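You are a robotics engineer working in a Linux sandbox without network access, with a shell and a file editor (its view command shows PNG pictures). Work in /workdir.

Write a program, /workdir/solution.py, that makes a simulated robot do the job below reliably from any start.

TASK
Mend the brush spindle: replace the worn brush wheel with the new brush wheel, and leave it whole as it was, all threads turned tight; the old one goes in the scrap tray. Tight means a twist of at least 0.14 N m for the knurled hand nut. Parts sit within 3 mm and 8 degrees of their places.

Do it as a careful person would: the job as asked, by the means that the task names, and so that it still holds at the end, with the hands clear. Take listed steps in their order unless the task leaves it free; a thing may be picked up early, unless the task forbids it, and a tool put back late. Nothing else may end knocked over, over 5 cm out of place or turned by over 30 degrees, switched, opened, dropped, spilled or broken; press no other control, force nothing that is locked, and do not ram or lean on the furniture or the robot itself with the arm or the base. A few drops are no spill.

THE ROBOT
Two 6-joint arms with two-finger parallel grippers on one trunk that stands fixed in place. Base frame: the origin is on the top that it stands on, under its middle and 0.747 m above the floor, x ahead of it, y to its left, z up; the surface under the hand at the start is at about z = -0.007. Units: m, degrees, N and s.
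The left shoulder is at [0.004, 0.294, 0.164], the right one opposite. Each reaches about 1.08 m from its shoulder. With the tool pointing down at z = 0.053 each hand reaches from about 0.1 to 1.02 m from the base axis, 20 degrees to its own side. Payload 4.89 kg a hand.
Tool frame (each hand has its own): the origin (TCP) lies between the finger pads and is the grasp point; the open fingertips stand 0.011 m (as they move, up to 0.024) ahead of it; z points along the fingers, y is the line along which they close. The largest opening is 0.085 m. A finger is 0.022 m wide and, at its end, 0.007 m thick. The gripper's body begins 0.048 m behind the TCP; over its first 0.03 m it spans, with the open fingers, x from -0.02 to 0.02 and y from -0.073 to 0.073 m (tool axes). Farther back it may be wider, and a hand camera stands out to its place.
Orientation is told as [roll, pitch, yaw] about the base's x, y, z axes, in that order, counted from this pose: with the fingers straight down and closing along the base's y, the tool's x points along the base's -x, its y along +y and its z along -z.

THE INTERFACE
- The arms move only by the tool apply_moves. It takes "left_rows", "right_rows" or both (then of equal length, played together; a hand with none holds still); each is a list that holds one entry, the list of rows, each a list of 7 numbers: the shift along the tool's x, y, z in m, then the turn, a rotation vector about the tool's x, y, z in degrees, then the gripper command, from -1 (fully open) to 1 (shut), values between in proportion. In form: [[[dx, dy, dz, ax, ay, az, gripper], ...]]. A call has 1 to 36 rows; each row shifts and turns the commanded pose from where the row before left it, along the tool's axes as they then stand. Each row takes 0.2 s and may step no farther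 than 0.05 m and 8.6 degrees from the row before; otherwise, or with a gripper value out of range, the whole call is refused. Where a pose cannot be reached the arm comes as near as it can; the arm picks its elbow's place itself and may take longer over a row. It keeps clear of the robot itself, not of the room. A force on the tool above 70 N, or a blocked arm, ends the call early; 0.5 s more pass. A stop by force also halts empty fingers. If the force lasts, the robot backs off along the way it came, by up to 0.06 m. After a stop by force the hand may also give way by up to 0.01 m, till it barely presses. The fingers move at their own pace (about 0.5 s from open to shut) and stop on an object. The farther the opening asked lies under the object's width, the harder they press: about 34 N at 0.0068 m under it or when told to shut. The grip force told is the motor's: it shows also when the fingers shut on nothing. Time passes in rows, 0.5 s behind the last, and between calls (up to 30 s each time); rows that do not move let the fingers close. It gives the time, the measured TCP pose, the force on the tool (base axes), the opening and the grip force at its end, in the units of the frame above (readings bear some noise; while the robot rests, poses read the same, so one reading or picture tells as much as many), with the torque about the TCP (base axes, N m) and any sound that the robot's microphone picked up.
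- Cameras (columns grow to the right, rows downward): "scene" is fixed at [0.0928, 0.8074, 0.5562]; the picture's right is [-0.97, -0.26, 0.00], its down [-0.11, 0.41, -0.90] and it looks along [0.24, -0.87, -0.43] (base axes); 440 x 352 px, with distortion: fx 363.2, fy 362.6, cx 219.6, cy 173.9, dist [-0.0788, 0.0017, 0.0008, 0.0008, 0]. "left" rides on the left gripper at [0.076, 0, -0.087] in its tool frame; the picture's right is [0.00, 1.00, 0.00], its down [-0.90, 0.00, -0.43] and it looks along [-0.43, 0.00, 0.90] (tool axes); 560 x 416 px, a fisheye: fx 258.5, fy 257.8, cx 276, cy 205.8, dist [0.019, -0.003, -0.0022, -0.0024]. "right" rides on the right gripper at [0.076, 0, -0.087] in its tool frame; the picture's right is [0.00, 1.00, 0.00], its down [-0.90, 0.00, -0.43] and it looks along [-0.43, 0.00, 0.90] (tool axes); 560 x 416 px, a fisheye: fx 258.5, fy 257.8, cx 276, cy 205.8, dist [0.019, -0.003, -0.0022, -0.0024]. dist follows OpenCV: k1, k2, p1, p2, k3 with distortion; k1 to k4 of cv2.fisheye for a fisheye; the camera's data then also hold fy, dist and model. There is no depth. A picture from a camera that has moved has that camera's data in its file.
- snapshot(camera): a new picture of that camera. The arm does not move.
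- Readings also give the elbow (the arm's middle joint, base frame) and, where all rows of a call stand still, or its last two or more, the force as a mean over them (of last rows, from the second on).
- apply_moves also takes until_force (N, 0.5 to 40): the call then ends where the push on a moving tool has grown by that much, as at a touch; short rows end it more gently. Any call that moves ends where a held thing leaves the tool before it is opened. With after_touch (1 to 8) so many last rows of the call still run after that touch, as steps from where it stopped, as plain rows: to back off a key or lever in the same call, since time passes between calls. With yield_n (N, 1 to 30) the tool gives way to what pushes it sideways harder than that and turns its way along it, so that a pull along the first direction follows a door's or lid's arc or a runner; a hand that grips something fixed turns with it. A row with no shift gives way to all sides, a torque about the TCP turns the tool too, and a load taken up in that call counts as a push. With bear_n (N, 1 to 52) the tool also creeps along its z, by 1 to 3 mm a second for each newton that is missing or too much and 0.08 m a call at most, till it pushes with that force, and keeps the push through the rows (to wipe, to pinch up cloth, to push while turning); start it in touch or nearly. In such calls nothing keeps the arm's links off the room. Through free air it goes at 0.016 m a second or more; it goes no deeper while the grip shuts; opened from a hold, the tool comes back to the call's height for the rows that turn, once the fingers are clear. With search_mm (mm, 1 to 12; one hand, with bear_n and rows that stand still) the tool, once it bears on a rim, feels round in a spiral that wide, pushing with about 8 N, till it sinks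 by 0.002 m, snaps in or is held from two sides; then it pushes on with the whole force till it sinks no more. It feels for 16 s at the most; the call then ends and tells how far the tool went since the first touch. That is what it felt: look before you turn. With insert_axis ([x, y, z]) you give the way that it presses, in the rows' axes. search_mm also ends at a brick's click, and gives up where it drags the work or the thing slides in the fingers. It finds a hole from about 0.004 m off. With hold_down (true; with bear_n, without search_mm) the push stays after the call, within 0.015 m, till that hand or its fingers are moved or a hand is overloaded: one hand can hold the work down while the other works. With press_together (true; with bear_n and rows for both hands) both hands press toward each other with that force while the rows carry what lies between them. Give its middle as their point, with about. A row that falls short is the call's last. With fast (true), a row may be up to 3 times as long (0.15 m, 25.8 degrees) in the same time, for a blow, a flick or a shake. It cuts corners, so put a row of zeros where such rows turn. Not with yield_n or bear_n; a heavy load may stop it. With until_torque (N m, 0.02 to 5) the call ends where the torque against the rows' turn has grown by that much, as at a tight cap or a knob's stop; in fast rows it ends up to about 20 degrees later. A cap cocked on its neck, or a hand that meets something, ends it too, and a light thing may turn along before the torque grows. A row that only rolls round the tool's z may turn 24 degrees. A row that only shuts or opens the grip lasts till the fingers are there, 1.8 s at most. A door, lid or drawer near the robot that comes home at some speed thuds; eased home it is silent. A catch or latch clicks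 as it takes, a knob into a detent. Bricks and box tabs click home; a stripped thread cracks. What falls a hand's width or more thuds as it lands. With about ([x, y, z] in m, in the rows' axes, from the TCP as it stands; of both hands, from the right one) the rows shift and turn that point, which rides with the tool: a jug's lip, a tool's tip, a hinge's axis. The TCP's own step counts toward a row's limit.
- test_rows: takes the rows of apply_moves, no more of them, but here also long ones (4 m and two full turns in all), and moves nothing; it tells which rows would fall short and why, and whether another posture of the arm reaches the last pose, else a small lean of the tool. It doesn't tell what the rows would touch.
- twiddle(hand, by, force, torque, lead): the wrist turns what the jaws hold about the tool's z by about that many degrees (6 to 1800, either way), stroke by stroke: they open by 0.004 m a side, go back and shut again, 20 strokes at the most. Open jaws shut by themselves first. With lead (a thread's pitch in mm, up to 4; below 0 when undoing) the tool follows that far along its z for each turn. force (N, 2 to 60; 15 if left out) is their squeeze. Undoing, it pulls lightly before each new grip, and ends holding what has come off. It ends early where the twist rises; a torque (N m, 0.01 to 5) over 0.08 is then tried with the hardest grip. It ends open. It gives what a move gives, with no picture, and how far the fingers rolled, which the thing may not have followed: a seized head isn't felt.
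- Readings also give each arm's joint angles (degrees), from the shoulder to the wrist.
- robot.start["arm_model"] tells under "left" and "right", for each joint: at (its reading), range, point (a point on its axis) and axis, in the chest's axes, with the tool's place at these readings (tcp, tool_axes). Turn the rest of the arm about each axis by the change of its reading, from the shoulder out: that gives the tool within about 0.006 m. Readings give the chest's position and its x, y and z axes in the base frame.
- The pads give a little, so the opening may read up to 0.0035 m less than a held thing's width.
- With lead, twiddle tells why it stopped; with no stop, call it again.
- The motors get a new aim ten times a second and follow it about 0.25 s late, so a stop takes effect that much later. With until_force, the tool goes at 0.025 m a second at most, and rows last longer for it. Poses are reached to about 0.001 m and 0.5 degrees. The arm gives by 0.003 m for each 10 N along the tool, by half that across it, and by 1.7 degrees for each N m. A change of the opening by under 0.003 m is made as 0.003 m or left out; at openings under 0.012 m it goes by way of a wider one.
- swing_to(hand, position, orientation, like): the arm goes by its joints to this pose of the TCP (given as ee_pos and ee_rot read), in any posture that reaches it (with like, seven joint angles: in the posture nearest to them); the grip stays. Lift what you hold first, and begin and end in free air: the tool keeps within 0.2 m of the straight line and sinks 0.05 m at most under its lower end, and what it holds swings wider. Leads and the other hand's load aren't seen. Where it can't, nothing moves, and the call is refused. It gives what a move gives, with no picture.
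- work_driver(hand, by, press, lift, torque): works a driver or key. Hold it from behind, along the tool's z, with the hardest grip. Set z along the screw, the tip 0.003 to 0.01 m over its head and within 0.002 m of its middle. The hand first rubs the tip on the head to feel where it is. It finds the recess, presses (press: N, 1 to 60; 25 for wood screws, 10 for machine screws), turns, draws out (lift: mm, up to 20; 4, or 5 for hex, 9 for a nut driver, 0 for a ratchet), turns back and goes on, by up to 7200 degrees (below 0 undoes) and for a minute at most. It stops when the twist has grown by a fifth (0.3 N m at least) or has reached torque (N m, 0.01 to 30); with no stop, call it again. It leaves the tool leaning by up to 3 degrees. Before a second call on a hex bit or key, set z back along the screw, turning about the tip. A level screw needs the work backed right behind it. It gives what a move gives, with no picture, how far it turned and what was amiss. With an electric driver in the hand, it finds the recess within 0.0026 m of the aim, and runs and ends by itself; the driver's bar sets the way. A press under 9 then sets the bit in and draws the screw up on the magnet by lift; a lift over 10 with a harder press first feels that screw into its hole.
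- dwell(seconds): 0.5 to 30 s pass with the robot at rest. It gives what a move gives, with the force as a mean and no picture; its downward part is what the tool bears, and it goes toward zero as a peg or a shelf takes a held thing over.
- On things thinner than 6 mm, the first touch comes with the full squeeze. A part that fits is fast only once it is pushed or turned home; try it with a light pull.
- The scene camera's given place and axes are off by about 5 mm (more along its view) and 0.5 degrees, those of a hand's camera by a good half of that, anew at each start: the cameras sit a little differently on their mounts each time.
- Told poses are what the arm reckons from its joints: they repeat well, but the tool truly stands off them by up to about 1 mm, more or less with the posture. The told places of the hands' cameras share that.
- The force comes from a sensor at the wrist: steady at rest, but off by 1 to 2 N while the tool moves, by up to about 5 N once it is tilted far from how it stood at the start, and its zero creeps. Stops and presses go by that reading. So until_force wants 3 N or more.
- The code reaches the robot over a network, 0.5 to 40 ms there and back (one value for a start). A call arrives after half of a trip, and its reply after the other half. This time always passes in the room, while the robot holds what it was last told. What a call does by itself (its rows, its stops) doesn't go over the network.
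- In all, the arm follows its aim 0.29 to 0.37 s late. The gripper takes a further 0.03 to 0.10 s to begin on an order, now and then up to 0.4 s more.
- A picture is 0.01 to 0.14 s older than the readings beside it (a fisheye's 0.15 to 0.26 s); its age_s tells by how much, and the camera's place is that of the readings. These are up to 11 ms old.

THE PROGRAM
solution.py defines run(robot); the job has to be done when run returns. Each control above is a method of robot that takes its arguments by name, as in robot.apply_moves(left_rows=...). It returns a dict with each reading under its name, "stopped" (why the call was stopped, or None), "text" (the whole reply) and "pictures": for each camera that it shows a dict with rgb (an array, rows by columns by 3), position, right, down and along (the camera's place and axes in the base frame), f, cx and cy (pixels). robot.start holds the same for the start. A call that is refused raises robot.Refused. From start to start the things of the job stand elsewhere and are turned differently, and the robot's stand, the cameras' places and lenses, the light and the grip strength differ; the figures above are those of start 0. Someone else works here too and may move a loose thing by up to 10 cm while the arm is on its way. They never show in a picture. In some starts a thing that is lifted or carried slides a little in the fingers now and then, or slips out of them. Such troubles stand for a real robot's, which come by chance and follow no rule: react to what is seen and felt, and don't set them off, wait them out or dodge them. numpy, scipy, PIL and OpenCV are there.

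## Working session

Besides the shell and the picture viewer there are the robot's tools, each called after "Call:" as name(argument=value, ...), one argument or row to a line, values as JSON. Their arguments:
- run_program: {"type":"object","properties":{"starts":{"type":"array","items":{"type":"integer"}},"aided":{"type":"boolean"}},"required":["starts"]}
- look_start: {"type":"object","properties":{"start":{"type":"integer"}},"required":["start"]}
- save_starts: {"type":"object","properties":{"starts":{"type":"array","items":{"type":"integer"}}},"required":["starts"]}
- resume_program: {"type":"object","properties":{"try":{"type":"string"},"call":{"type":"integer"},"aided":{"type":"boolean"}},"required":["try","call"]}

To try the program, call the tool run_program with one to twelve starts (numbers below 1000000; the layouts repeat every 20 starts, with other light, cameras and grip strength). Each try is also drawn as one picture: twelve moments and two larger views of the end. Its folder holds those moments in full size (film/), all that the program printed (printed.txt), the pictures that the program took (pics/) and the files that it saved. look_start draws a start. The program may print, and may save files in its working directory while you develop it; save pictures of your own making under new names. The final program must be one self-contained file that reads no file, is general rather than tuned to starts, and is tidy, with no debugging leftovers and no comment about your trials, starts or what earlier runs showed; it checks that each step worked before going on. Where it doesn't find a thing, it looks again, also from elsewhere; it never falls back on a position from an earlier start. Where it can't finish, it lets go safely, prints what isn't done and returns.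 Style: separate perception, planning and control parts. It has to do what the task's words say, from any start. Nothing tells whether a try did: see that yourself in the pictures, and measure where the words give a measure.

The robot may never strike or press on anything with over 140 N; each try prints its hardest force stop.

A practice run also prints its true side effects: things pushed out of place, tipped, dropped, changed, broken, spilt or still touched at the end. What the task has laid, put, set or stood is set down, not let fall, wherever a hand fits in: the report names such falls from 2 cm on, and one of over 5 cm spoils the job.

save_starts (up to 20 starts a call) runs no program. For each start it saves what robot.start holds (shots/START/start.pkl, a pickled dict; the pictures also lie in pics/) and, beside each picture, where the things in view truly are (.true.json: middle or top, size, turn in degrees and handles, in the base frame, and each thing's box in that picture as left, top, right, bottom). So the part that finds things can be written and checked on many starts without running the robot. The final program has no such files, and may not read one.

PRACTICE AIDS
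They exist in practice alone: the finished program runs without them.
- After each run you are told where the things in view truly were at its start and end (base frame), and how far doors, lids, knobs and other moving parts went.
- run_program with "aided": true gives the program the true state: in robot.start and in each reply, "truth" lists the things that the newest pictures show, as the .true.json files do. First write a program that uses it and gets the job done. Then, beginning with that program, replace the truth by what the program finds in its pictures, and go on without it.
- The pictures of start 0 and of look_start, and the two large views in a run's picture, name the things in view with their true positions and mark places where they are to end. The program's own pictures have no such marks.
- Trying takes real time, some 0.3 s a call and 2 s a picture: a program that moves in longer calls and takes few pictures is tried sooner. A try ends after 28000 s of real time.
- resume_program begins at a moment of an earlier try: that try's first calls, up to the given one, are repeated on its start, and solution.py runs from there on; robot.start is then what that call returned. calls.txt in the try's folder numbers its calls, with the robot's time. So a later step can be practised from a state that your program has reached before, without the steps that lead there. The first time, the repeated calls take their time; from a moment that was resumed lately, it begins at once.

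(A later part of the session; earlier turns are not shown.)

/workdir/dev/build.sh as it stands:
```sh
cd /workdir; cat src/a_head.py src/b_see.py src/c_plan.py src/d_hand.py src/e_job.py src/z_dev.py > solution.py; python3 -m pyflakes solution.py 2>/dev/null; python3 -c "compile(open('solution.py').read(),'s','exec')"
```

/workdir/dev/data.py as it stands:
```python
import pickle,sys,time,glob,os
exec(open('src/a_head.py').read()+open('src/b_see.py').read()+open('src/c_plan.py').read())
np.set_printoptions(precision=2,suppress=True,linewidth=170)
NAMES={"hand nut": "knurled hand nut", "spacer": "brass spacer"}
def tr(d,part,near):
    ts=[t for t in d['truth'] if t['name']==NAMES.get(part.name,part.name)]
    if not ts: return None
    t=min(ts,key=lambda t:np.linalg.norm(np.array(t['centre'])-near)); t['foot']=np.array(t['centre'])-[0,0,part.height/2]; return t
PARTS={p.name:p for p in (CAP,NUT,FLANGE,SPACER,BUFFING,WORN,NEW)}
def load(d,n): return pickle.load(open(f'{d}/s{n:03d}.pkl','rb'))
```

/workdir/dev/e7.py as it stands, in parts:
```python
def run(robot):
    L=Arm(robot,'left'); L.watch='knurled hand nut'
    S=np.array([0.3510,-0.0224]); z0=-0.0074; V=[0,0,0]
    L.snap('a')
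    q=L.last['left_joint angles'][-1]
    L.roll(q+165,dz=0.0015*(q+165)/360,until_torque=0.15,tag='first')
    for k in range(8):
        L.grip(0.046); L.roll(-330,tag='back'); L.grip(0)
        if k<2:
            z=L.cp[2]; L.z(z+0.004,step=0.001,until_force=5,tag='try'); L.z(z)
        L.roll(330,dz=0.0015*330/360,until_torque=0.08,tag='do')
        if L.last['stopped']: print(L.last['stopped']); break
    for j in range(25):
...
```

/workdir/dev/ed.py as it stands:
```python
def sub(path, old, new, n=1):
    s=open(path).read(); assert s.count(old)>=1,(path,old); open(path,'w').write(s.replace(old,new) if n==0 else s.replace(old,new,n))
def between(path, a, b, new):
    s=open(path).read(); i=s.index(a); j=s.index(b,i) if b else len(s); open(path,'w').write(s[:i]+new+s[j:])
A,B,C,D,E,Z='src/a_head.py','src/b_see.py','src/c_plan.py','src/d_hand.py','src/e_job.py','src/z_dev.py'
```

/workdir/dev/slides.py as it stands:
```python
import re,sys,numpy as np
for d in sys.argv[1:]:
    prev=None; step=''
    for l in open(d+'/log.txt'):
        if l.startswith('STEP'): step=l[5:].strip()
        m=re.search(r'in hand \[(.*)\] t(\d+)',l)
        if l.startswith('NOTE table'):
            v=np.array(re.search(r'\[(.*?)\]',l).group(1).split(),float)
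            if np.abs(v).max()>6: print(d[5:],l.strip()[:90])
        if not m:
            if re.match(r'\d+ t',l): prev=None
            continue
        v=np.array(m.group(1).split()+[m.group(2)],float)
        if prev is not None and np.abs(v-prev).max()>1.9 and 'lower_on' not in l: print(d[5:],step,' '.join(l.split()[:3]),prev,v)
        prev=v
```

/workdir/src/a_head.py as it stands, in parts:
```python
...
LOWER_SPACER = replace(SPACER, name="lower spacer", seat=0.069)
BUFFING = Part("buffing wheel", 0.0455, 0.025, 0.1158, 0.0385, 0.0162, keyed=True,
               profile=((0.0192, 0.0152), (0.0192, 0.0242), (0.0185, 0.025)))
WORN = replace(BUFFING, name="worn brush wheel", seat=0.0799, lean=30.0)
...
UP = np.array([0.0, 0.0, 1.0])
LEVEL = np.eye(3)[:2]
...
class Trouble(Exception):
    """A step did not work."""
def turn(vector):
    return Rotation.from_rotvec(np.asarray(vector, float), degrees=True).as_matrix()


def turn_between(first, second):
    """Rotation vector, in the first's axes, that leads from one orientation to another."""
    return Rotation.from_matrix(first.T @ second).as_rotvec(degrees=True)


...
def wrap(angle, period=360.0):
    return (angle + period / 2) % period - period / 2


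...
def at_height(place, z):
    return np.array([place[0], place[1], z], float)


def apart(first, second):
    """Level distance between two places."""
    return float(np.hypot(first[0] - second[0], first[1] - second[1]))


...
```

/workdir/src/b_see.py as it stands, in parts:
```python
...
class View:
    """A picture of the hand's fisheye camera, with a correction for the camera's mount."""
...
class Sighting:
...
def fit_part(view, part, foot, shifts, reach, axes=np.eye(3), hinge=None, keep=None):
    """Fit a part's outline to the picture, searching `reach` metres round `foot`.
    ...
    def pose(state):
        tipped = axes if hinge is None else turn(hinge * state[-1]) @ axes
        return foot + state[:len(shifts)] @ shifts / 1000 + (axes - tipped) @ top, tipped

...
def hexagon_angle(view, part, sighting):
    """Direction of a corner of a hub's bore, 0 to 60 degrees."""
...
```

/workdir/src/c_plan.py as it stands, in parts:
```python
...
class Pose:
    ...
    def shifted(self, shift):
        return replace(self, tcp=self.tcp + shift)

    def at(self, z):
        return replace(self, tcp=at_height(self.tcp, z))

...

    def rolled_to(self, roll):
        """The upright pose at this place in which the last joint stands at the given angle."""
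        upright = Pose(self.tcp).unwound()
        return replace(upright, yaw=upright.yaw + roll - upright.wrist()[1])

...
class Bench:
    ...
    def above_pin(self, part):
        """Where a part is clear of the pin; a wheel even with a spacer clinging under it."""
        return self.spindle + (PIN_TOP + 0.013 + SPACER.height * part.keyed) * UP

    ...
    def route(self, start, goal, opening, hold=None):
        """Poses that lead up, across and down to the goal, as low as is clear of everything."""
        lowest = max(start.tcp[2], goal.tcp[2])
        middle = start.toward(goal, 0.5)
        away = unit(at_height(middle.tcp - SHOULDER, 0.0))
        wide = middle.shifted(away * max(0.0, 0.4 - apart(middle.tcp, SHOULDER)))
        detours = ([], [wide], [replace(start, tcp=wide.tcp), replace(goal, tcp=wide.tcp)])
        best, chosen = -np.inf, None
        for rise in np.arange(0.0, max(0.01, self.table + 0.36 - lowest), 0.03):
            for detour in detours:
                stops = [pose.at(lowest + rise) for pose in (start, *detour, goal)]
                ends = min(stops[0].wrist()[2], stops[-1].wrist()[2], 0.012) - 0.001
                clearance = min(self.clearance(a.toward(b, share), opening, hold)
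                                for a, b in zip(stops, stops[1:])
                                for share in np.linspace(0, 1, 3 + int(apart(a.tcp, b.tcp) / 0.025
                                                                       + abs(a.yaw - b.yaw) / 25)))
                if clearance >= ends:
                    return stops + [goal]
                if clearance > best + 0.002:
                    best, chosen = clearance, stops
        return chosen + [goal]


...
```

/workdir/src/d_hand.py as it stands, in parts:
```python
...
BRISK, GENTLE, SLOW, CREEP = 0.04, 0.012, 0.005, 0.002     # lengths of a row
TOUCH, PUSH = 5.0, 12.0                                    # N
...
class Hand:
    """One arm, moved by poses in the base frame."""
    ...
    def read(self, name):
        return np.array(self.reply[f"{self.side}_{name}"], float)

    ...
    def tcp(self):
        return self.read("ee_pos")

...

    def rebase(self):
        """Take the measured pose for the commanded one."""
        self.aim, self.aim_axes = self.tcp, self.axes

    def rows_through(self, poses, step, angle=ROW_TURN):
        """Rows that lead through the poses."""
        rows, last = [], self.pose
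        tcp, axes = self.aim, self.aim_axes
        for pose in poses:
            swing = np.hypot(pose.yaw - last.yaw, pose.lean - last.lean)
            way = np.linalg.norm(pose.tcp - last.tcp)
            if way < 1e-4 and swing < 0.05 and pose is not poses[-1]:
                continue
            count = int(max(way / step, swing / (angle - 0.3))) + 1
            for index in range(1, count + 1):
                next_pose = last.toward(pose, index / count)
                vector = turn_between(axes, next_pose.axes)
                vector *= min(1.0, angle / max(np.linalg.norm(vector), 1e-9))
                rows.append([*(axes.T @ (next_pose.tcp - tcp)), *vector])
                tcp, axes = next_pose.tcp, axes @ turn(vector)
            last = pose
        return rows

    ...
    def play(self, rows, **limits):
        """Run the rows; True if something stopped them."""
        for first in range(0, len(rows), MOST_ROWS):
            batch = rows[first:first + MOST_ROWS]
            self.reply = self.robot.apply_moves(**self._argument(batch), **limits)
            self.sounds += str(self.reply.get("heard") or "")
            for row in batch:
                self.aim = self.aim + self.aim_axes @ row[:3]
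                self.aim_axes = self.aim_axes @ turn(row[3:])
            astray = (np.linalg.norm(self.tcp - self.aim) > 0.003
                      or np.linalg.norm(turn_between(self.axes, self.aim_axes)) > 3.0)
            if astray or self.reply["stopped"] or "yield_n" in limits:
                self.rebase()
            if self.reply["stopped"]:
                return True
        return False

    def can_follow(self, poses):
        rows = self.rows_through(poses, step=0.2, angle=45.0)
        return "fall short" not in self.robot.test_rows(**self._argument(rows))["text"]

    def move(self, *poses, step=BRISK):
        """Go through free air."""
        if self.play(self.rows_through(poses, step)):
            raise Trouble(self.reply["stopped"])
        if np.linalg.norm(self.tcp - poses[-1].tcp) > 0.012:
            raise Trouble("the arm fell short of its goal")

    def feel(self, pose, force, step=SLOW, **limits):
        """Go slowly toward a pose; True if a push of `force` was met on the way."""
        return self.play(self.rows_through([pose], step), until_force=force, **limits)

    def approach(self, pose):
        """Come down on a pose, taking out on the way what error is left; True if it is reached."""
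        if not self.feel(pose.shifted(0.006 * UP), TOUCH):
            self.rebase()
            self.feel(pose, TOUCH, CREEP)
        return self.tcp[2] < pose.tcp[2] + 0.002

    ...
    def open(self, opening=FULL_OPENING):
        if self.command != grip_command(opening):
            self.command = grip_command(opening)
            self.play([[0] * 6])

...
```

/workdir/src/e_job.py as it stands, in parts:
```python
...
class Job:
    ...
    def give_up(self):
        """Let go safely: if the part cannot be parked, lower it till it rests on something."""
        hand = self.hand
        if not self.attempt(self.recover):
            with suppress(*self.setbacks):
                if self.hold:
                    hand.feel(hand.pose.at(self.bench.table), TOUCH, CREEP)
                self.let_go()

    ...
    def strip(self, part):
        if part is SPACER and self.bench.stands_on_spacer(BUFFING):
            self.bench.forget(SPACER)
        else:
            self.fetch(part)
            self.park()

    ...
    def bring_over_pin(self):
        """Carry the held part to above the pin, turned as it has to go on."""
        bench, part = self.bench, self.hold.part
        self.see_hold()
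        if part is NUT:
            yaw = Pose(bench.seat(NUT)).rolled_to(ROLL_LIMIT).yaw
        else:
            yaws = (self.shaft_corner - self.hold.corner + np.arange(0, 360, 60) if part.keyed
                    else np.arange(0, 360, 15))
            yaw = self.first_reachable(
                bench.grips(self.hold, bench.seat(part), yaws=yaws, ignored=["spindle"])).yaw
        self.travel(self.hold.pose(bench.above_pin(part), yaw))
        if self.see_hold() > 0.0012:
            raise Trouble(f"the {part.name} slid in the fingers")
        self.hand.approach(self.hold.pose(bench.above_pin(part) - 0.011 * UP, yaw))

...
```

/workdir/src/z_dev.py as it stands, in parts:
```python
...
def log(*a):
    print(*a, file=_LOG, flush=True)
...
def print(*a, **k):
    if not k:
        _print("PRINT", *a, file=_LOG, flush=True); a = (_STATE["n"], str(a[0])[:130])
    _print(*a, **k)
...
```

```bash
cd /workdir && cat > dev/at.sh <<'E'
# usage: at.sh run call before after
grep -v "^ \|^Trace\|^$\|SNAP\|>rest" runs/$1/log.txt | grep -B$3 -A$4 "^$2 " | sed 's/stopped in row/r/; s/(left hand): the force on the tool changed by[^|{]*/force /; s/(left hand): //; s/; the commanded pose[^|{]*/ /; s/^\([0-9]* t[0-9.]*\) [a-z_>]*>\([a-z_]*>[a-z_]*\) /\1 \2 /; s/  */ /g' | cut -c1-190
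E
sh dev/at.sh 023_start2 177 5 4; echo; sh dev/at.sh 023_start2 235 2 9;  echo; sh dev/at.sh 023_start5 315 0 9 | grep "NOTE\|STOP"; echo; sh dev/at.sh 023_start9 256 0 9| grep "NOTE\|STOP"; echo; grep "NOTE \(set\|lower\|nut\|cap\)" runs/023_start15/log.txt | cut -c1-70; python3 dev/slides.py runs/023*
```

```text
172 t268.8 let_go>open [268.6 -260.2 28.7] [0.1 -0.1 14.9] F [0.1 0.2 0.3] Tz 0.01 op 0.0475 0.0 
173 t269.8 let_go>move [268.4 -259.9 78.9] [0.0 -0.2 14.9] F [0.2 0.1 0.2] Tz -0.01 op 0.0475 0.0 
174 t271.0 let_go>open [268.4 -259.9 78.8] [0.0 -0.2 14.9] F [0.3 0.1 -0.0] Tz -0.01 op 0.0853 0.1 
NOTE table spacer snap 20 [-0.6 -0.2 -2.9] sup 0.86 vs truth [-0.2 -0.2 -0.5] tilt 0 yaw -31.0
STEP lay the worn brush wheel in the scrap tray
177 t274.3 travel>move [268.5 -259.2 345.1] [0.0 -0.2 14.9] F [-0.1 0.1 -0.2] Tz 0.0 op 0.0853 0.1 
PRINT Setback: the arm fell short of its goal
178 t277.5 travel>move [208.1 55.6 214.3] [-0.1 0.2 0.1] F [0.3 0.1 0.3] Tz 0.01 op 0.0853 0.1 
NOTE spindle worn brush wheel snap 21 [2.2 0.2 0.0] sup 0.69 vs truth [1.6 0.6 -0.6] tilt 0 yaw -79.0
181 t282.5 travel>move [359.3 360.2 437.7] [-0.3 0.1 0.1] F [-0.2 0.0 0.2] Tz 0.0 op 0.0853 0.0 

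NOTE hold new brush wheel snap 33 [0.2 -0.1 0.0] sup 1.00 vs truth [-0.1 0.1 -0.5] tilt 0 yaw 162.0
234 TEST every row is in reach
235 t349.7 travel>move [340.0 186.7 151.1] [0.0 29.7 -30.0] F [0.1 -0.5 0.1] Tz -0.04 op 0.0 33.2 STOP r 10 the held thing left the tool | in hand [3.4 4.2 -110.1] t0
PRINT Setback: r 10 the held thing left the tool 
236 t350.7 let_go>open [340.0 186.8 151.0] [0.0 29.7 -30.0] F [0.5 -0.3 0.1] Tz -0.01 op 0.018 0.1 
237 t351.7 let_go>move [340.1 186.9 201.4] [0.0 29.6 -30.0] F [0.4 -0.5 0.4] Tz -0.04 op 0.018 0.0 
238 t352.9 let_go>open [340.1 186.9 201.4] [0.0 29.7 -30.0] F [0.5 -0.6 0.3] Tz -0.03 op 0.0853 0.1 
239 t355.1 travel>move [208.5 55.5 216.1] [-0.3 0.0 0.0] F [0.6 0.2 -0.1] Tz 0.0 op 0.0853 0.0 
NOTE spindle lower spacer snap 34 [-0.1 0.1 0.0] sup 0.71 vs truth [-60.7 315.5 68.5] tilt 0 yaw -31.0
242 TEST every row is in reach
243 t358.9 travel>move [340.9 186.4 90.3] [-0.1 30.3 -30.0] F [0.5 -0.2 0.6] Tz 0.03 op 0.0853 0.1 
NOTE table new brush wheel snap 35 [4.0 2.4 0.0] sup 1.00 vs truth [-0.7 0.0 -0.5] tilt 0 yaw 165.0

315 t487.8 travel>move [252.5 88.6 205.0] [0.0 -0.3 5.4] F [1.3 -0.3 0.8] Tz 0.04 op 0.0 34.7 STOP r 31 the held thing left the tool | in hand [13.1 -130.3 -187.1] t4
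NOTE spindle buffing wheel snap 43 [0.2 0.2 0.0] sup 0.87 vs truth [-0.6 0.6 -0.1] tilt 0 yaw -79.0
NOTE table clamp flange snap 44 [-53.8 21.0 0.0] sup 0.70 vs truth [-0.4 0.7 0.1] tilt 0 yaw -160.0

256 t406.5 travel>move [190.2 -200.8 158.6] [-0.2 -0.2 -15.1] F [0.2 0.4 0.5] Tz -0.01 op 0.0 23.1 STOP r 13 the held thing left the tool {'heard': 'thud'} | in hand [1.1 -2.8 -140.4] t179
NOTE spindle new brush wheel snap 36 [1.9 0.3 0.0] sup 0.73 vs truth [0.5 0.7 -0.8] tilt 0 yaw -48.0
NOTE table spacer snap 37 [-1.4 -1.9 0.0] sup 0.77 vs truth [-1.6 0.6 -0.7] tilt 180 yaw 87.0

NOTE set end cap snap 10 [1.3 0.2 -0.4] sup 0.00 vs truth [0.3 -0.1 24
NOTE set hand nut snap 12 [0.2 -0.2 -0.8] sup 0.00 vs truth [0.2 -0.2 
NOTE set clamp flange snap 14 [0.8 -0.2 -0.1] sup 0.00 vs truth [0.6 0
NOTE set buffing wheel snap 17 [0.0 0.6 -0.2] sup 0.00 vs truth [1.3 0
NOTE set spacer snap 19 [0.7 -0.5 -0.4] sup 0.00 vs truth [1.0 0.5 26.
NOTE set worn brush wheel snap 25 [-0.7 0.1 -0.1] sup 0.00 vs truth [4
NOTE lower new brush wheel snap 33 [0.3 -0.4 0.3] sup 0.00 vs truth [0
NOTE lower spacer snap 36 [0.4 0.5 -0.0] sup 0.00 vs truth [0.9 0.3 0.
NOTE lower buffing wheel snap 40 [0.1 -0.2 0.3] sup 0.00 vs truth [0.6
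NOTE lower clamp flange snap 43 [-0.2 0.1 0.1] sup 0.00 vs truth [0.4 
NOTE lower hand nut snap 46 [-0.6 0.1 0.2] sup 0.00 vs truth [-0.1 -0.
NOTE nut hand nut snap 46 [-0.3 -0.1 0.4] sup 0.00 vs truth [0.2 -0.3 
NOTE lower end cap snap 49 [-0.2 -0.4 -0.8] sup 0.00 vs truth [0.3 -0.
NOTE cap snap end cap snap 49 [0.3 -0.1 -0.2] sup 0.00 vs truth [0.8 -
023_start2 take off the spacer 168 t262.4 park>touch_down>travel>move [-0.1 -0.   0.7  0. ] [-0.5 -0.2 -2.6  0. ]
023_start2 fit the new brush wheel 235 t349.7 thread_on>bring_over_pin>travel>move [ 0.4 -0.1  0.5  0. ] [   3.4    4.2 -110.1    0. ]
023_start5 fit the clamp flange 315 t487.8 thread_on>bring_over_pin>travel>move [-0.2 -0.2  0.   0. ] [  13.1 -130.3 -187.1    4. ]
023_start5 NOTE table clamp flange snap 44 [-53.8 21.0 0.0] sup 0.70 vs truth [-0.4 0.7 0.1] tilt 0 y
023_start9 fit the new brush wheel 239 t382.5 fit>thread_on>slide_down>feel [ 1.1 -0.2 -0.   0. ] [ 1.  -0.2  0.1  2. ]
023_start9 fit the new brush wheel 240 t388.1 fit>thread_on>slide_down>feel [ 1.  -0.2  0.1  2. ] [ 0.8 -0.1  0.7  0. ]
023_start9 fit the spacer and the buffing wheel 256 t406.5 thread_on>bring_over_pin>travel>move [ 1.3 -0.1  0.7  0. ] [   1.1   -2.8 -140.4  179. ]
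```

```bash
cd /workdir && sh dev/at.sh 023_start9 239 7 3; cat > dev/stats.py <<'E'
import re,sys,numpy as np
from collections import defaultdict
R=defaultdict(list)
for d in sys.argv[1:]:
    for l in open(d+'/log.txt'):
        m=re.match(r'NOTE (\w+) (.*) snap (\d+) \[(.*?)\] sup ([\d.]+)',l)
        if m: R[m[1],m[2]].append([*map(float,m[4].split()),float(m[5])])
        elif 'UNSEEN' in l: print(d[5:],l.strip())
for k,r in sorted(R.items()):
    r=np.array(r); e=np.hypot(r[:,0],r[:,1])
    print(f'{k[0]:8s}{k[1][:12]:13s}{len(r):3d} xy med {np.median(e):.1f} max {e.max():.1f} z {r[:,2].min():.1f}..{r[:,2].max():.1f}'+(f' sup {np.median(r[:,3]):.2f} min {r[:,3].min():.2f}' if r[:,3].max() else ''))
E
python3 dev/stats.py runs/023*
```

```text
230 t362.5 shut_on>open [267.9 245.2 32.4] [0.1 29.8 0.0] F [-1.3 -1.9 -0.5] Tz -0.11 op 0.038 30.9 
NOTE hold new brush wheel snap 32 [-0.3 0.0 0.0] sup 1.00 vs truth [-0.9 -0.7 -0.7] tilt 0 yaw -49.0
233 TEST every row is in reach
234 t371.4 travel>move [316.3 54.6 231.0] [0.0 30.0 -0.6] F [-1.1 -1.6 -1.2] Tz -0.12 op 0.038 31.1 | in hand [1.6 0.4 1.1] t0
NOTE hold new brush wheel snap 33 [0.4 -0.0 0.0] sup 1.00 vs truth [-1.3 -0.1 -1.1] tilt 0 yaw -49.0
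237 t373.6 approach>feel [316.1 55.1 226.1] [0.1 30.0 -0.6] F [-0.8 -2.0 -1.1] Tz -0.13 op 0.038 31.6 | in hand [0.4 -0.2 -0.0] t0
238 t374.9 approach>feel [317.4 53.1 221.1] [0.1 30.0 -0.6] F [-1.5 -1.9 -1.3] Tz -0.12 op 0.038 30.9 | in hand [1.1 -0.2 -0.0] t0
239 t382.5 slide_down>feel [317.5 54.1 156.0] [0.1 30.0 -0.6] F [-1.8 -1.2 -1.5] Tz -0.11 op 0.0376 30.4 STOP r 35 force | in hand [1.0 -0.2 0.1] t2
NOTE lower new brush wheel snap 33 [0.5 -0.2 43.7] sup 0.00 vs truth [-1.0 0.2 -0.1] tilt 2 yaw -48.0
240 t388.1 slide_down>feel [317.5 54.4 112.4] [-0.5 29.8 -1.0] F [-1.6 -1.9 0.3] Tz -0.14 op 0.0376 30.9 STOP r 25 force | in hand [0.8 -0.1 0.7] t0
NOTE lower new brush wheel snap 33 [0.6 0.1 0.1] sup 0.00 vs truth [-0.8 0.5 -0.7] tilt 0 yaw -48.0
cap      end cap       2 xy med 0.5 max 0.6 z 0.8..1.3
cap     snap end cap   4 xy med 0.4 max 0.9 z -0.4..0.0
hold    buffing whee   8 xy med 0.2 max 0.3 z 0.0..0.0 sup 0.95 min 0.88
hold    clamp flange   9 xy med 0.4 max 0.8 z 0.0..0.0 sup 0.78 min 0.74
hold    end cap        8 xy med 0.2 max 0.5 z 0.0..0.0 sup 0.92 min 0.67
hold    hand nut       8 xy med 0.2 max 0.5 z 0.0..0.0 sup 0.81 min 0.72
hold    new brush wh   9 xy med 0.4 max 0.5 z 0.0..0.0 sup 1.00 min 0.93
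hold    spacer         9 xy med 0.3 max 0.7 z 0.0..0.0 sup 0.86 min 0.76
lower   buffing whee   8 xy med 0.3 max 0.4 z -0.2..28.0
lower   clamp flange   4 xy med 0.4 max 0.8 z -0.1..0.1
lower   end cap        5 xy med 0.4 max 0.4 z -1.0..4.2
lower   hand nut       5 xy med 0.2 max 0.6 z -0.3..13.7
lower   new brush wh  10 xy med 0.6 max 1.2 z 0.1..64.2
lower   spacer         4 xy med 0.6 max 0.6 z -0.2..0.4
nut     hand nut       4 xy med 0.3 max 0.3 z -0.0..0.4
set     buffing whee   4 xy med 1.1 max 1.9 z -0.3..0.2
set     clamp flange   4 xy med 0.8 max 1.1 z -0.1..0.3
set     end cap        4 xy med 0.9 max 1.3 z -0.4..0.3
set     hand nut       4 xy med 0.6 max 1.1 z -0.8..0.4
set     spacer         4 xy med 1.2 max 1.6 z -0.4..2.9
set     worn brush w   4 xy med 1.0 max 1.5 z -0.4..0.1
spindle buffing whee   5 xy med 0.3 max 0.4 z 0.0..0.0 sup 0.87 min 0.83
spindle clamp flange   4 xy med 0.2 max 0.4 z 0.0..0.0 sup 0.78 min 0.75
spindle end cap        4 xy med 0.2 max 0.2 z 0.0..0.0 sup 0.97 min 0.94
spindle hand nut       4 xy med 0.2 max 0.3 z 0.0..0.0 sup 0.98 min 0.97
spindle lower spacer   1 xy med 0.1 max 0.1 z 0.0..0.0 sup 0.71 min 0.71
spindle new brush wh   1 xy med 1.9 max 1.9 z 0.0..0.0 sup 0.73 min 0.73
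spindle spacer         4 xy med 0.4 max 0.6 z 0.0..0.0 sup 0.72 min 0.63
spindle worn brush w   5 xy med 1.8 max 2.4 z 0.0..0.0 sup 0.69 min 0.66
table   buffing whee   8 xy med 0.4 max 0.7 z -0.2..0.3 sup 0.90 min 0.83
table   clamp flange  10 xy med 0.4 max 57.8 z -0.3..0.1 sup 0.77 min 0.65
table   end cap        8 xy med 0.5 max 0.8 z -0.3..0.4 sup 1.00 min 0.97
table   hand nut       8 xy med 0.2 max 0.6 z -0.4..0.8 sup 0.99 min 0.94
table   new brush wh   5 xy med 1.3 max 4.7 z 0.0..0.0 sup 1.00 min 1.00
table   spacer         9 xy med 0.4 max 2.4 z -2.9..0.4 sup 0.79 min 0.75
table   worn brush w   4 xy med 0.3 max 0.5 z -0.1..0.4 sup 1.00 min 1.00
```

```bash
cd /workdir && cat > dev/e11.py <<'E'

def run(robot):
    import pickle
    hand = Hand(robot, "left"); hand.rebase = lambda: None
    rng = np.random.default_rng(1); D = []
    def rec(tag, d):
        D.append((tag, np.array(d) * 1000, (hand.tcp - hand.aim) * 1000, hand.aim_axes @ turn_between(hand.aim_axes, hand.axes), hand.reply["left_joint angles"]))
    P = Pose(np.array([0.36, 0.1, 0.33]), 0, 0); hand.move(P); rec("first", [0, 0, 0])
    def go(tag, d, feel=False, dy=0):
        p = hand.pose.shifted(np.array(d, float)); p = replace(p, yaw=p.yaw + dy)
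        hand.feel(p, 8, CREEP) if feel else hand.move(p)
        rec(tag, d)
    for size in (0.03, 0.003, 0.001):
        for i in range(20):
            a = rng.uniform(0, 7); d = size * np.array([np.cos(a), np.sin(a), 0])
            if (hand.aim - P.tcp) @ d > 0 and size > 0.01: d = -d
            go(f"lat{size}", d, size < 0.01)
            go(f"down{size}", [0, 0, -0.008], True)
            go(f"up{size}", [0, 0, 0.008])
    for i in range(20):
        go("yaw", [0, 0, 0], False, 10 * (-1) ** i)
    pickle.dump(D, open("d.pkl", "wb"))
E
cat src/a_head.py src/b_see.py src/c_plan.py src/d_hand.py dev/e11.py > solution.py
```

```text
(no output)
```

Call:
run_program(
  starts=[9],
  aided=true,
)

```text
start 9: the program ran to its end; ended at 236 s after 201 calls; force stops 0; side effects: none; picture: runs/024_start9/film.png
truly, at the start (base frame, m): spindle stand middle [0.312, 0.054, 0.08], turned -51.0 degrees; black brush wheel middle [0.312, 0.054, 0.049], turned -51.0 degrees; new brush wheel middle [0.263, 0.246, 0.005], turned -49.0 degrees; buffing wheel middle [0.312, 0.054, 0.12], turned -51.0 degrees; clamp flange middle [0.312, 0.054, 0.137], turned -51.0 degrees; knurled hand nut middle [0.312, 0.054, 0.15], turned -51.0 degrees; end cap middle [0.312, 0.054, 0.168], turned -51.0 degrees; worn brush wheel middle [0.312, 0.054, 0.084], turned -51.0 degrees; scrap tray inside top [0.332, -0.131, -0.004], turned -80.0 degrees; leaflet middle [0.591, 0.044, 0.125], turned -85.0 degrees; bearing oil bottle cap middle [0.773, -0.377, 0.112], turned -78.0 degrees; scrap tray middle [0.332, -0.131, 0.003], turned -80.0 degrees
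truly, at the end (base frame, m): spindle stand middle [0.312, 0.054, 0.08], turned -51.0 degrees; black brush wheel middle [0.312, 0.054, 0.049], turned -51.0 degrees; new brush wheel middle [0.263, 0.246, 0.005], turned -49.0 degrees; buffing wheel middle [0.312, 0.054, 0.12], turned -51.0 degrees; clamp flange middle [0.312, 0.054, 0.137], turned -51.0 degrees; knurled hand nut middle [0.312, 0.054, 0.15], turned -51.0 degrees; end cap middle [0.312, 0.054, 0.168], turned -51.0 degrees; worn brush wheel middle [0.312, 0.054, 0.084], turned -51.0 degrees; scrap tray inside top [0.332, -0.131, -0.004], turned -80.0 degrees; leaflet middle [0.591, 0.044, 0.125], turned -85.0 degrees; bearing oil bottle cap middle [0.773, -0.377, 0.112], turned -78.0 degrees; scrap tray middle [0.332, -0.131, 0.003], turned -80.0 degrees
```

```bash
cd /workdir && sh dev/build.sh; python3 - <<'E'
import pickle,numpy as np
np.set_printoptions(precision=2,suppress=True,linewidth=170)
D=pickle.load(open('runs/024_start9/d.pkl','rb'))
E=np.array([np.r_[d[2],d[3]] for d in D]); T=np.array([d[0] for d in D]); M=np.array([d[1] for d in D])
for t in dict.fromkeys(T[1:]):
    i=np.where(T==t)[0]; u=M[i]/np.maximum(np.linalg.norm(M[i],axis=1,keepdims=True),1e-9)
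    print(f'{t:10s} mean',E[i].mean(0),'sd',E[i].std(0),'sd change',(E[i]-E[i-1]).std(0)[:3],'along',((E[i,:3]-E[:,:3].mean(0))*u).sum(1).mean().round(2))
for k in range(121,139): print(T[k],M[k],E[k])
E
```

```text
lat0.03    mean [ 0.12  0.04  0.1   0.05  0.15 -0.15] sd [0.22 0.26 0.26 0.1  0.09 0.05] sd change [0.33 0.26 0.33] along 0.13
down0.03   mean [ 0.26  0.05  0.27  0.07  0.19 -0.16] sd [0.21 0.24 0.25 0.05 0.03 0.05] sd change [0.22 0.28 0.39] along -0.06
up0.03     mean [ 0.2   0.09  0.22  0.01  0.13 -0.17] sd [0.25 0.17 0.19 0.03 0.05 0.05] sd change [0.15 0.17 0.33] along 0.01
lat0.003   mean [ 0.25  0.13  0.13  0.05  0.19 -0.16] sd [0.22 0.32 0.29 0.05 0.02 0.05] sd change [0.24 0.43 0.3 ] along -0.02
down0.003  mean [ 0.18  0.02  0.32  0.    0.2  -0.17] sd [0.23 0.26 0.23 0.   0.   0.05] sd change [0.23 0.28 0.36] along -0.11
up0.003    mean [ 0.07  0.11  0.19  0.    0.1  -0.14] sd [0.22 0.31 0.31 0.   0.02 0.05] sd change [0.16 0.17 0.46] along -0.02
lat0.001   mean [ 0.29  0.16  0.16  0.05  0.2  -0.16] sd [0.32 0.28 0.22 0.05 0.   0.05] sd change [0.38 0.43 0.16] along -0.08
down0.001  mean [ 0.39  0.08  0.28  0.01  0.2  -0.14] sd [0.3  0.26 0.24 0.02 0.   0.05] sd change [0.24 0.28 0.35] along -0.07
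up0.001    mean [ 0.26  0.16  0.29  0.01  0.15 -0.12] sd [0.25 0.28 0.25 0.02 0.05 0.04] sd change [0.14 0.15 0.4 ] along 0.08
yaw        mean [ 0.21  0.35  0.12 -0.02  0.12  0.06] sd [0.17 0.4  0.26 0.07 0.12 0.12] sd change [0.16 0.16 0.28] along 0.0
lat0.001 [-0.22 -0.98  0.  ] [ 0.31 -0.15  0.1   0.1   0.2  -0.2 ]
down0.001 [ 0.  0. -8.] [ 0.41  0.05  0.2   0.    0.2  -0.1 ]
up0.001 [0. 0. 8.] [ 0.41  0.05  0.6   0.    0.1  -0.2 ]
lat0.001 [ 0.95 -0.31  0.  ] [ 0.36  0.06  0.5   0.1   0.2  -0.2 ]
down0.001 [ 0.  0. -8.] [ 0.16 -0.14  0.6   0.    0.2  -0.1 ]
up0.001 [0. 0. 8.] [ 0.26 -0.14  0.6   0.    0.1  -0.1 ]
lat0.001 [-0.53 -0.85  0.  ] [ 0.29 -0.3   0.3   0.1   0.2  -0.2 ]
down0.001 [ 0.  0. -8.] [ 0.39 -0.2   0.2   0.    0.2  -0.1 ]
up0.001 [0. 0. 8.] [ 0.19 -0.3   0.4   0.    0.1  -0.1 ]
lat0.001 [-0.25  0.97  0.  ] [-0.06  0.03  0.2   0.    0.2  -0.1 ]
down0.001 [ 0.  0. -8.] [ 0.14  0.33 -0.1   0.    0.2  -0.1 ]
up0.001 [0. 0. 8.] [ 0.04  0.03  0.6   0.    0.1  -0.1 ]
lat0.001 [ 0.92 -0.39  0.  ] [ 0.02  0.03  0.5   0.1   0.2  -0.1 ]
down0.001 [ 0.  0. -8.] [-0.08  0.03  0.    0.    0.2  -0.2 ]
up0.001 [0. 0. 8.] [ 0.02 -0.07  0.3   0.    0.1  -0.1 ]
lat0.001 [-0.91 -0.41  0.  ] [ 0.93  0.34  0.2   0.    0.2  -0.1 ]
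down0.001 [ 0.  0. -8.] [ 0.83 -0.56  0.3   0.    0.2  -0.1 ]
up0.001 [0. 0. 8.] [ 0.53 -0.26  0.4   0.    0.1  -0.1 ]
```

```bash
cd /workdir && python3 - <<'E'
exec(open('dev/ed.py').read())
between(D,'    def rebase','    def rows_through','''    def correct_aim(self, share):
        """Draw the reckoned commanded pose toward the measured one, which scatters round it."""
        self.aim = self.aim + share * (self.tcp - self.aim)
        self.aim_axes = self.aim_axes @ turn(share * turn_between(self.aim_axes, self.axes))

''')
between(D,'            astray = (','    def can_follow','''            if self.reply["stopped"]:
                self.aim = at_height(self.aim, self.tcp[2])
            if ("yield_n" in limits or np.linalg.norm(self.tcp - self.aim) > 0.003
                    or np.linalg.norm(turn_between(self.axes, self.aim_axes)) > 2.0):
                self.correct_aim(1.0)
            if self.reply["stopped"]:
                return True
        return False

''')
sub(D,'''            raise Trouble("the arm fell short of its goal")
''','''            raise Trouble("the arm fell short of its goal")
        self.correct_aim(0.2)
''')
between(D,'    def approach','    def roll','''    def approach(self, pose):
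        """Come down slowly on a pose; True if nothing was in the way."""
        self.feel(pose, TOUCH)
        return self.tcp[2] < pose.tcp[2] + 0.002

''')
sub(C,'lowest = max(start.tcp[2], goal.tcp[2])','lowest = min(max(start.tcp[2], goal.tcp[2]), self.table + 0.27)')
sub(C,'np.arange(0.0, max(0.01, self.table + 0.36 - lowest), 0.03)','np.arange(0.0, self.table + 0.37 - lowest, 0.03)')
sub(E,'''        hand = self.hand
        hand.move(*self.bench.route(hand.pose, goal, hand.opening, self.hold),
                  step=GENTLE if self.hold else BRISK)
''','''        """Go round whatever is in the way; gently with a wheel, to which a spacer may cling."""
        hand, hold = self.hand, self.hold
        hand.move(*self.bench.route(hand.pose, goal, hand.opening, hold),
                  step=GENTLE if hold and hold.part.keyed else BRISK)
''')
sub(E,"self.hand.approach(self.hold.pose(bench.above_pin(part) - 0.011 * UP, yaw))","self.hand.move(self.hold.pose(bench.above_pin(part) - 0.006 * UP, yaw))")
E
sh dev/build.sh; cat > dev/t6.py <<'E'
exec(open('dev/data.py').read())
import re
from collections import defaultdict
from multiprocessing import Pool
items=defaultdict(list)
for d in sorted(sum((glob.glob(g) for g in sys.argv[2:]),[])):
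    for l in open(d+'/log.txt'):
        m=re.match(r'NOTE (hold|table|spindle) (.*) snap (\d+)',l)
        if not m or m[2] not in PARTS: continue
        tag,name,n=m.groups()
        p=load(d,int(n)); part=PARTS[name]; t=tr(p,part,p['ee_pos']); S=p['spindle']
        if t is None or 1<t['tilt']<179: continue
        on=apart(t['foot'],S)<0.01; h=t['foot'][2]-S[2]
        if tag=='spindle' and not on: continue
        ctx=tag+('' if tag!='hold' else '_pin' if h>0.175 else '_tab')
        c=S+part.seat*UP if tag=='spindle' else t['foot']
        if ctx!='hold_pin' and not on: c[2]=S[2]+(0.004 if part is WORN else 0)
        items[name].append((ctx,View(p,p['mount']),c,turn(p['ee_rot'][2]*UP),t['yaw']))
def ev(a):
    name,part=a; R=defaultdict(list)
    for ctx,v,c,H,yaw in items[name]:
        keep=(lambda o:np.abs(o@H[:,1])<0.8*part.width/2) if 'hold' in ctx else None
        x=fit_part(v,part,c,LEVEL,0.004,keep=keep); y=fit_part(v,part,x.foot,np.eye(3),0.001,keep=keep)
        R[ctx].append([*(H.T@(x.foot-c))[:2]*1000,x.support,(y.foot[2]-c[2])*1000,wrap(hexagon_angle(v,part,x)-yaw-30,60) if part.keyed else 0])
    s=f'{name} {part.rims} {part.profile}\n'
    for ctx,r in sorted(R.items()):
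        r=np.array(r); s+=f'   {ctx:9s}{len(r):3d} x {r[:,0].mean():5.2f}±{r[:,0].std():.2f} y {r[:,1].mean():5.2f}±{r[:,1].std():.2f} sup {r[:,2].mean():.2f} min {r[:,2].min():.2f} z {r[:,3].mean():5.1f}±{r[:,3].std():.1f}'+(f' hex {r[:,4].mean():.1f} max {abs(r[:,4]).max():.1f}' if part.keyed else '')+'\n'
    return s
exec(sys.argv[1])
with Pool(os.cpu_count()) as P: print(''.join(P.map(ev,J)))
E
python3 dev/t6.py "J=[(p.name,replace(p,rims=((.0187,.0248),))) for p in (BUFFING,WORN,NEW)]+[(WORN.name,replace(WORN,rims=((.019,.0246),),profile=()))]" 'runs/023*'
```

```text
buffing wheel ((0.0187, 0.0248),) ((0.0192, 0.0152), (0.0192, 0.0242), (0.0185, 0.025))
   hold_pin   4 x -0.53±0.83 y -0.01±0.24 sup 0.91 min 0.76 z   0.8±0.5 hex 0.5 max 2.1
   hold_tab   4 x -0.40±0.76 y -0.21±0.48 sup 0.85 min 0.71 z   1.1±0.5 hex 1.1 max 3.8
   spindle    5 x -0.08±0.29 y -0.02±0.20 sup 0.84 min 0.81 z   0.9±0.8 hex 2.3 max 7.6
   table      8 x -0.62±1.06 y -0.01±0.44 sup 0.87 min 0.81 z   0.1±0.8 hex 0.2 max 5.4
worn brush wheel ((0.0187, 0.0248),) ((0.0192, 0.0152), (0.0192, 0.0242), (0.0185, 0.025))
   spindle    5 x -0.20±0.24 y -0.01±0.08 sup 0.73 min 0.64 z   2.1±1.5 hex -1.2 max 6.2
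   table      4 x -0.37±0.50 y  0.28±0.38 sup 1.00 min 0.99 z   0.2±0.9 hex 0.3 max 1.7
new brush wheel ((0.0187, 0.0248),) ((0.0192, 0.0152), (0.0192, 0.0242), (0.0185, 0.025))
   hold_pin   4 x -0.14±0.95 y  0.25±0.45 sup 0.94 min 0.91 z   0.4±1.1 hex -0.2 max 1.6
   hold_tab   5 x -0.27±0.60 y -0.14±0.50 sup 0.98 min 0.94 z   0.6±0.5 hex -1.2 max 2.7
   spindle    1 x -0.50±0.00 y -0.19±0.00 sup 0.77 min 0.77 z   0.3±0.0 hex 3.0 max 3.0
   table      5 x -0.47±0.60 y  0.05±0.35 sup 1.00 min 0.99 z   0.7±0.8 hex -1.5 max 4.9
worn brush wheel ((0.019, 0.0246),) ()
   spindle    5 x -0.33±0.02 y  0.10±0.11 sup 0.85 min 0.75 z   1.3±1.8 hex -0.4 max 4.1
   table      4 x -0.40±0.51 y  0.28±0.38 sup 1.00 min 1.00 z  -0.2±0.9 hex 0.3 max 1.7
```

```bash
cd /workdir && python3 dev/t6.py "J=[(p.name,replace(p,**k)) for p in (BUFFING,NEW) for k in ({},dict(rims=((.019,.0246),),profile=()))]" 'runs/023*'; grep "NOTE table" runs/023_start9/log.txt | cut -c1-110
```

```text
buffing wheel () ((0.0192, 0.0152), (0.0192, 0.0242), (0.0185, 0.025))
   hold_pin   4 x -0.44±0.79 y -0.03±0.31 sup 0.97 min 0.91 z   0.3±0.5 hex 0.5 max 2.1
   hold_tab   4 x -0.35±0.76 y -0.21±0.52 sup 0.96 min 0.94 z   0.6±0.3 hex 1.1 max 3.9
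   spindle    5 x  0.01±0.27 y -0.01±0.18 sup 0.86 min 0.82 z  -0.1±0.7 hex 2.4 max 8.3
   table      8 x -0.55±1.01 y -0.12±0.45 sup 0.90 min 0.81 z  -0.6±0.4 hex 0.2 max 5.2
buffing wheel ((0.019, 0.0246),) ()
   hold_pin   4 x -0.52±0.76 y  0.10±0.35 sup 0.95 min 0.90 z   0.1±0.7 hex 0.3 max 2.0
   hold_tab   4 x -0.42±0.71 y -0.04±0.53 sup 0.95 min 0.90 z   0.2±0.5 hex 1.0 max 3.9
   spindle    5 x -0.03±0.30 y -0.05±0.20 sup 0.84 min 0.81 z   0.0±1.4 hex 2.0 max 8.0
   table      8 x -0.61±1.02 y  0.08±0.44 sup 0.88 min 0.79 z  -0.9±1.7 hex 0.4 max 5.4
new brush wheel () ((0.0192, 0.0152), (0.0192, 0.0242), (0.0185, 0.025))
   hold_pin   4 x -0.10±0.95 y  0.15±0.57 sup 0.93 min 0.76 z  -0.9±1.1 hex -0.1 max 1.4
   hold_tab   5 x -0.23±0.60 y -0.08±0.56 sup 0.99 min 0.93 z  -0.9±0.4 hex -1.2 max 2.7
   spindle    1 x  1.93±0.00 y  0.31±0.00 sup 0.73 min 0.73 z  -7.5±0.0 hex 13.5 max 13.5
   table      5 x -0.45±0.58 y  0.05±0.35 sup 1.00 min 1.00 z  -1.4±0.8 hex -1.5 max 4.8
new brush wheel ((0.019, 0.0246),) ()
   hold_pin   4 x -0.16±0.94 y  0.29±0.45 sup 0.99 min 0.98 z   0.1±1.1 hex -0.1 max 1.4
   hold_tab   5 x -0.30±0.60 y -0.10±0.55 sup 1.00 min 0.98 z   0.1±0.4 hex -1.2 max 2.6
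   spindle    1 x -0.40±0.00 y -0.10±0.00 sup 0.86 min 0.86 z  -0.9±0.0 hex 4.0 max 4.0
   table      5 x -0.49±0.59 y  0.06±0.35 sup 1.00 min 1.00 z   0.2±0.9 hex -1.5 max 4.8

NOTE table end cap snap 11 [-0.6 -0.5 -0.2] sup 1.00 vs truth [-1.7 -0.9 -0.2] tilt 0 yaw -143.0
NOTE table hand nut snap 13 [-0.2 0.0 -0.4] sup 0.99 vs truth [-1.4 0.5 -0.2] tilt 0 yaw -172.0
NOTE table clamp flange snap 15 [0.5 -0.0 -0.1] sup 0.72 vs truth [-0.3 -0.1 -0.7] tilt 0 yaw -5.0
NOTE table buffing wheel snap 18 [-0.6 -0.4 0.3] sup 0.90 vs truth [-1.8 -0.8 -0.7] tilt 0 yaw -48.0
NOTE table spacer snap 20 [-0.1 -0.2 0.2] sup 0.75 vs truth [-1.1 0.6 -0.7] tilt 0 yaw -95.0
NOTE table worn brush wheel snap 26 [-0.3 0.2 0.4] sup 1.00 vs truth [-1.2 -0.2 -0.7] tilt 0 yaw -50.0
NOTE table new brush wheel snap 30 [0.9 1.3 0.0] sup 1.00 vs truth [-0.6 -0.4 -0.7] tilt 0 yaw -49.0
NOTE table spacer snap 34 [-0.2 -0.0 0.0] sup 0.81 vs truth [-1.2 0.6 -0.7] tilt 0 yaw -95.0
NOTE table spacer snap 37 [-1.4 -1.9 0.0] sup 0.77 vs truth [-1.6 0.6 -0.7] tilt 180 yaw 87.0
NOTE table buffing wheel snap 40 [0.1 0.2 0.0] sup 0.94 vs truth [-1.7 -0.5 -0.7] tilt 0 yaw -48.0
NOTE table clamp flange snap 44 [-0.1 0.3 0.0] sup 0.65 vs truth [-0.4 0.2 -0.7] tilt 0 yaw -5.0
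NOTE table hand nut snap 47 [0.2 0.1 0.0] sup 0.99 vs truth [-1.2 0.6 -0.2] tilt 0 yaw -172.0
NOTE table end cap snap 50 [-0.0 0.6 0.0] sup 0.97 vs truth [-1.7 -0.4 -0.2] tilt 0 yaw -143.0
```

```bash
cd /workdir && python3 - <<'E'
exec(open('dev/ed.py').read())
sub(A,'''0.0162, keyed=True,
               profile=((0.0192, 0.0152), (0.0192, 0.0242), (0.0185, 0.025)))''','''0.0162,
               rims=((0.0190, 0.0246),), keyed=True)''')
E
sh dev/build.sh; cat > dev/end.py <<'E'
# summary of end states from the last truth in the logs' snapshots is not complete; use printed + log
import sys,re
for d in sys.argv[1:]:
    L=open(d+'/log.txt').read().split('\n'); step=''; out=[]
    for i,l in enumerate(L):
        if l.startswith('STEP'): step=l[5:]
        if l.startswith('PRINT Setback'):
            p=[x for x in L[max(0,i-3):i] if 'in hand' in x]
            out.append(f"   {step}: {re.sub(r'stopped in row.*hand.: |; the commanded.*','',l[15:])} {p[-1].split('|')[-1] if p else ''}")
    low=[(m[1][:3],round(float(m[2]))) for l in L for m in [re.match(r'NOTE lower (.*) snap \d+ \[\S+ \S+ (\S+)\]',l)] if m and abs(float(m[2]))>1.5]
    print(d[5:],' '.join(f'{a}{b}' for a,b in low)); print(*out,sep='\n',end='\n' if out else '')
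E
```

```text
(no output)
```

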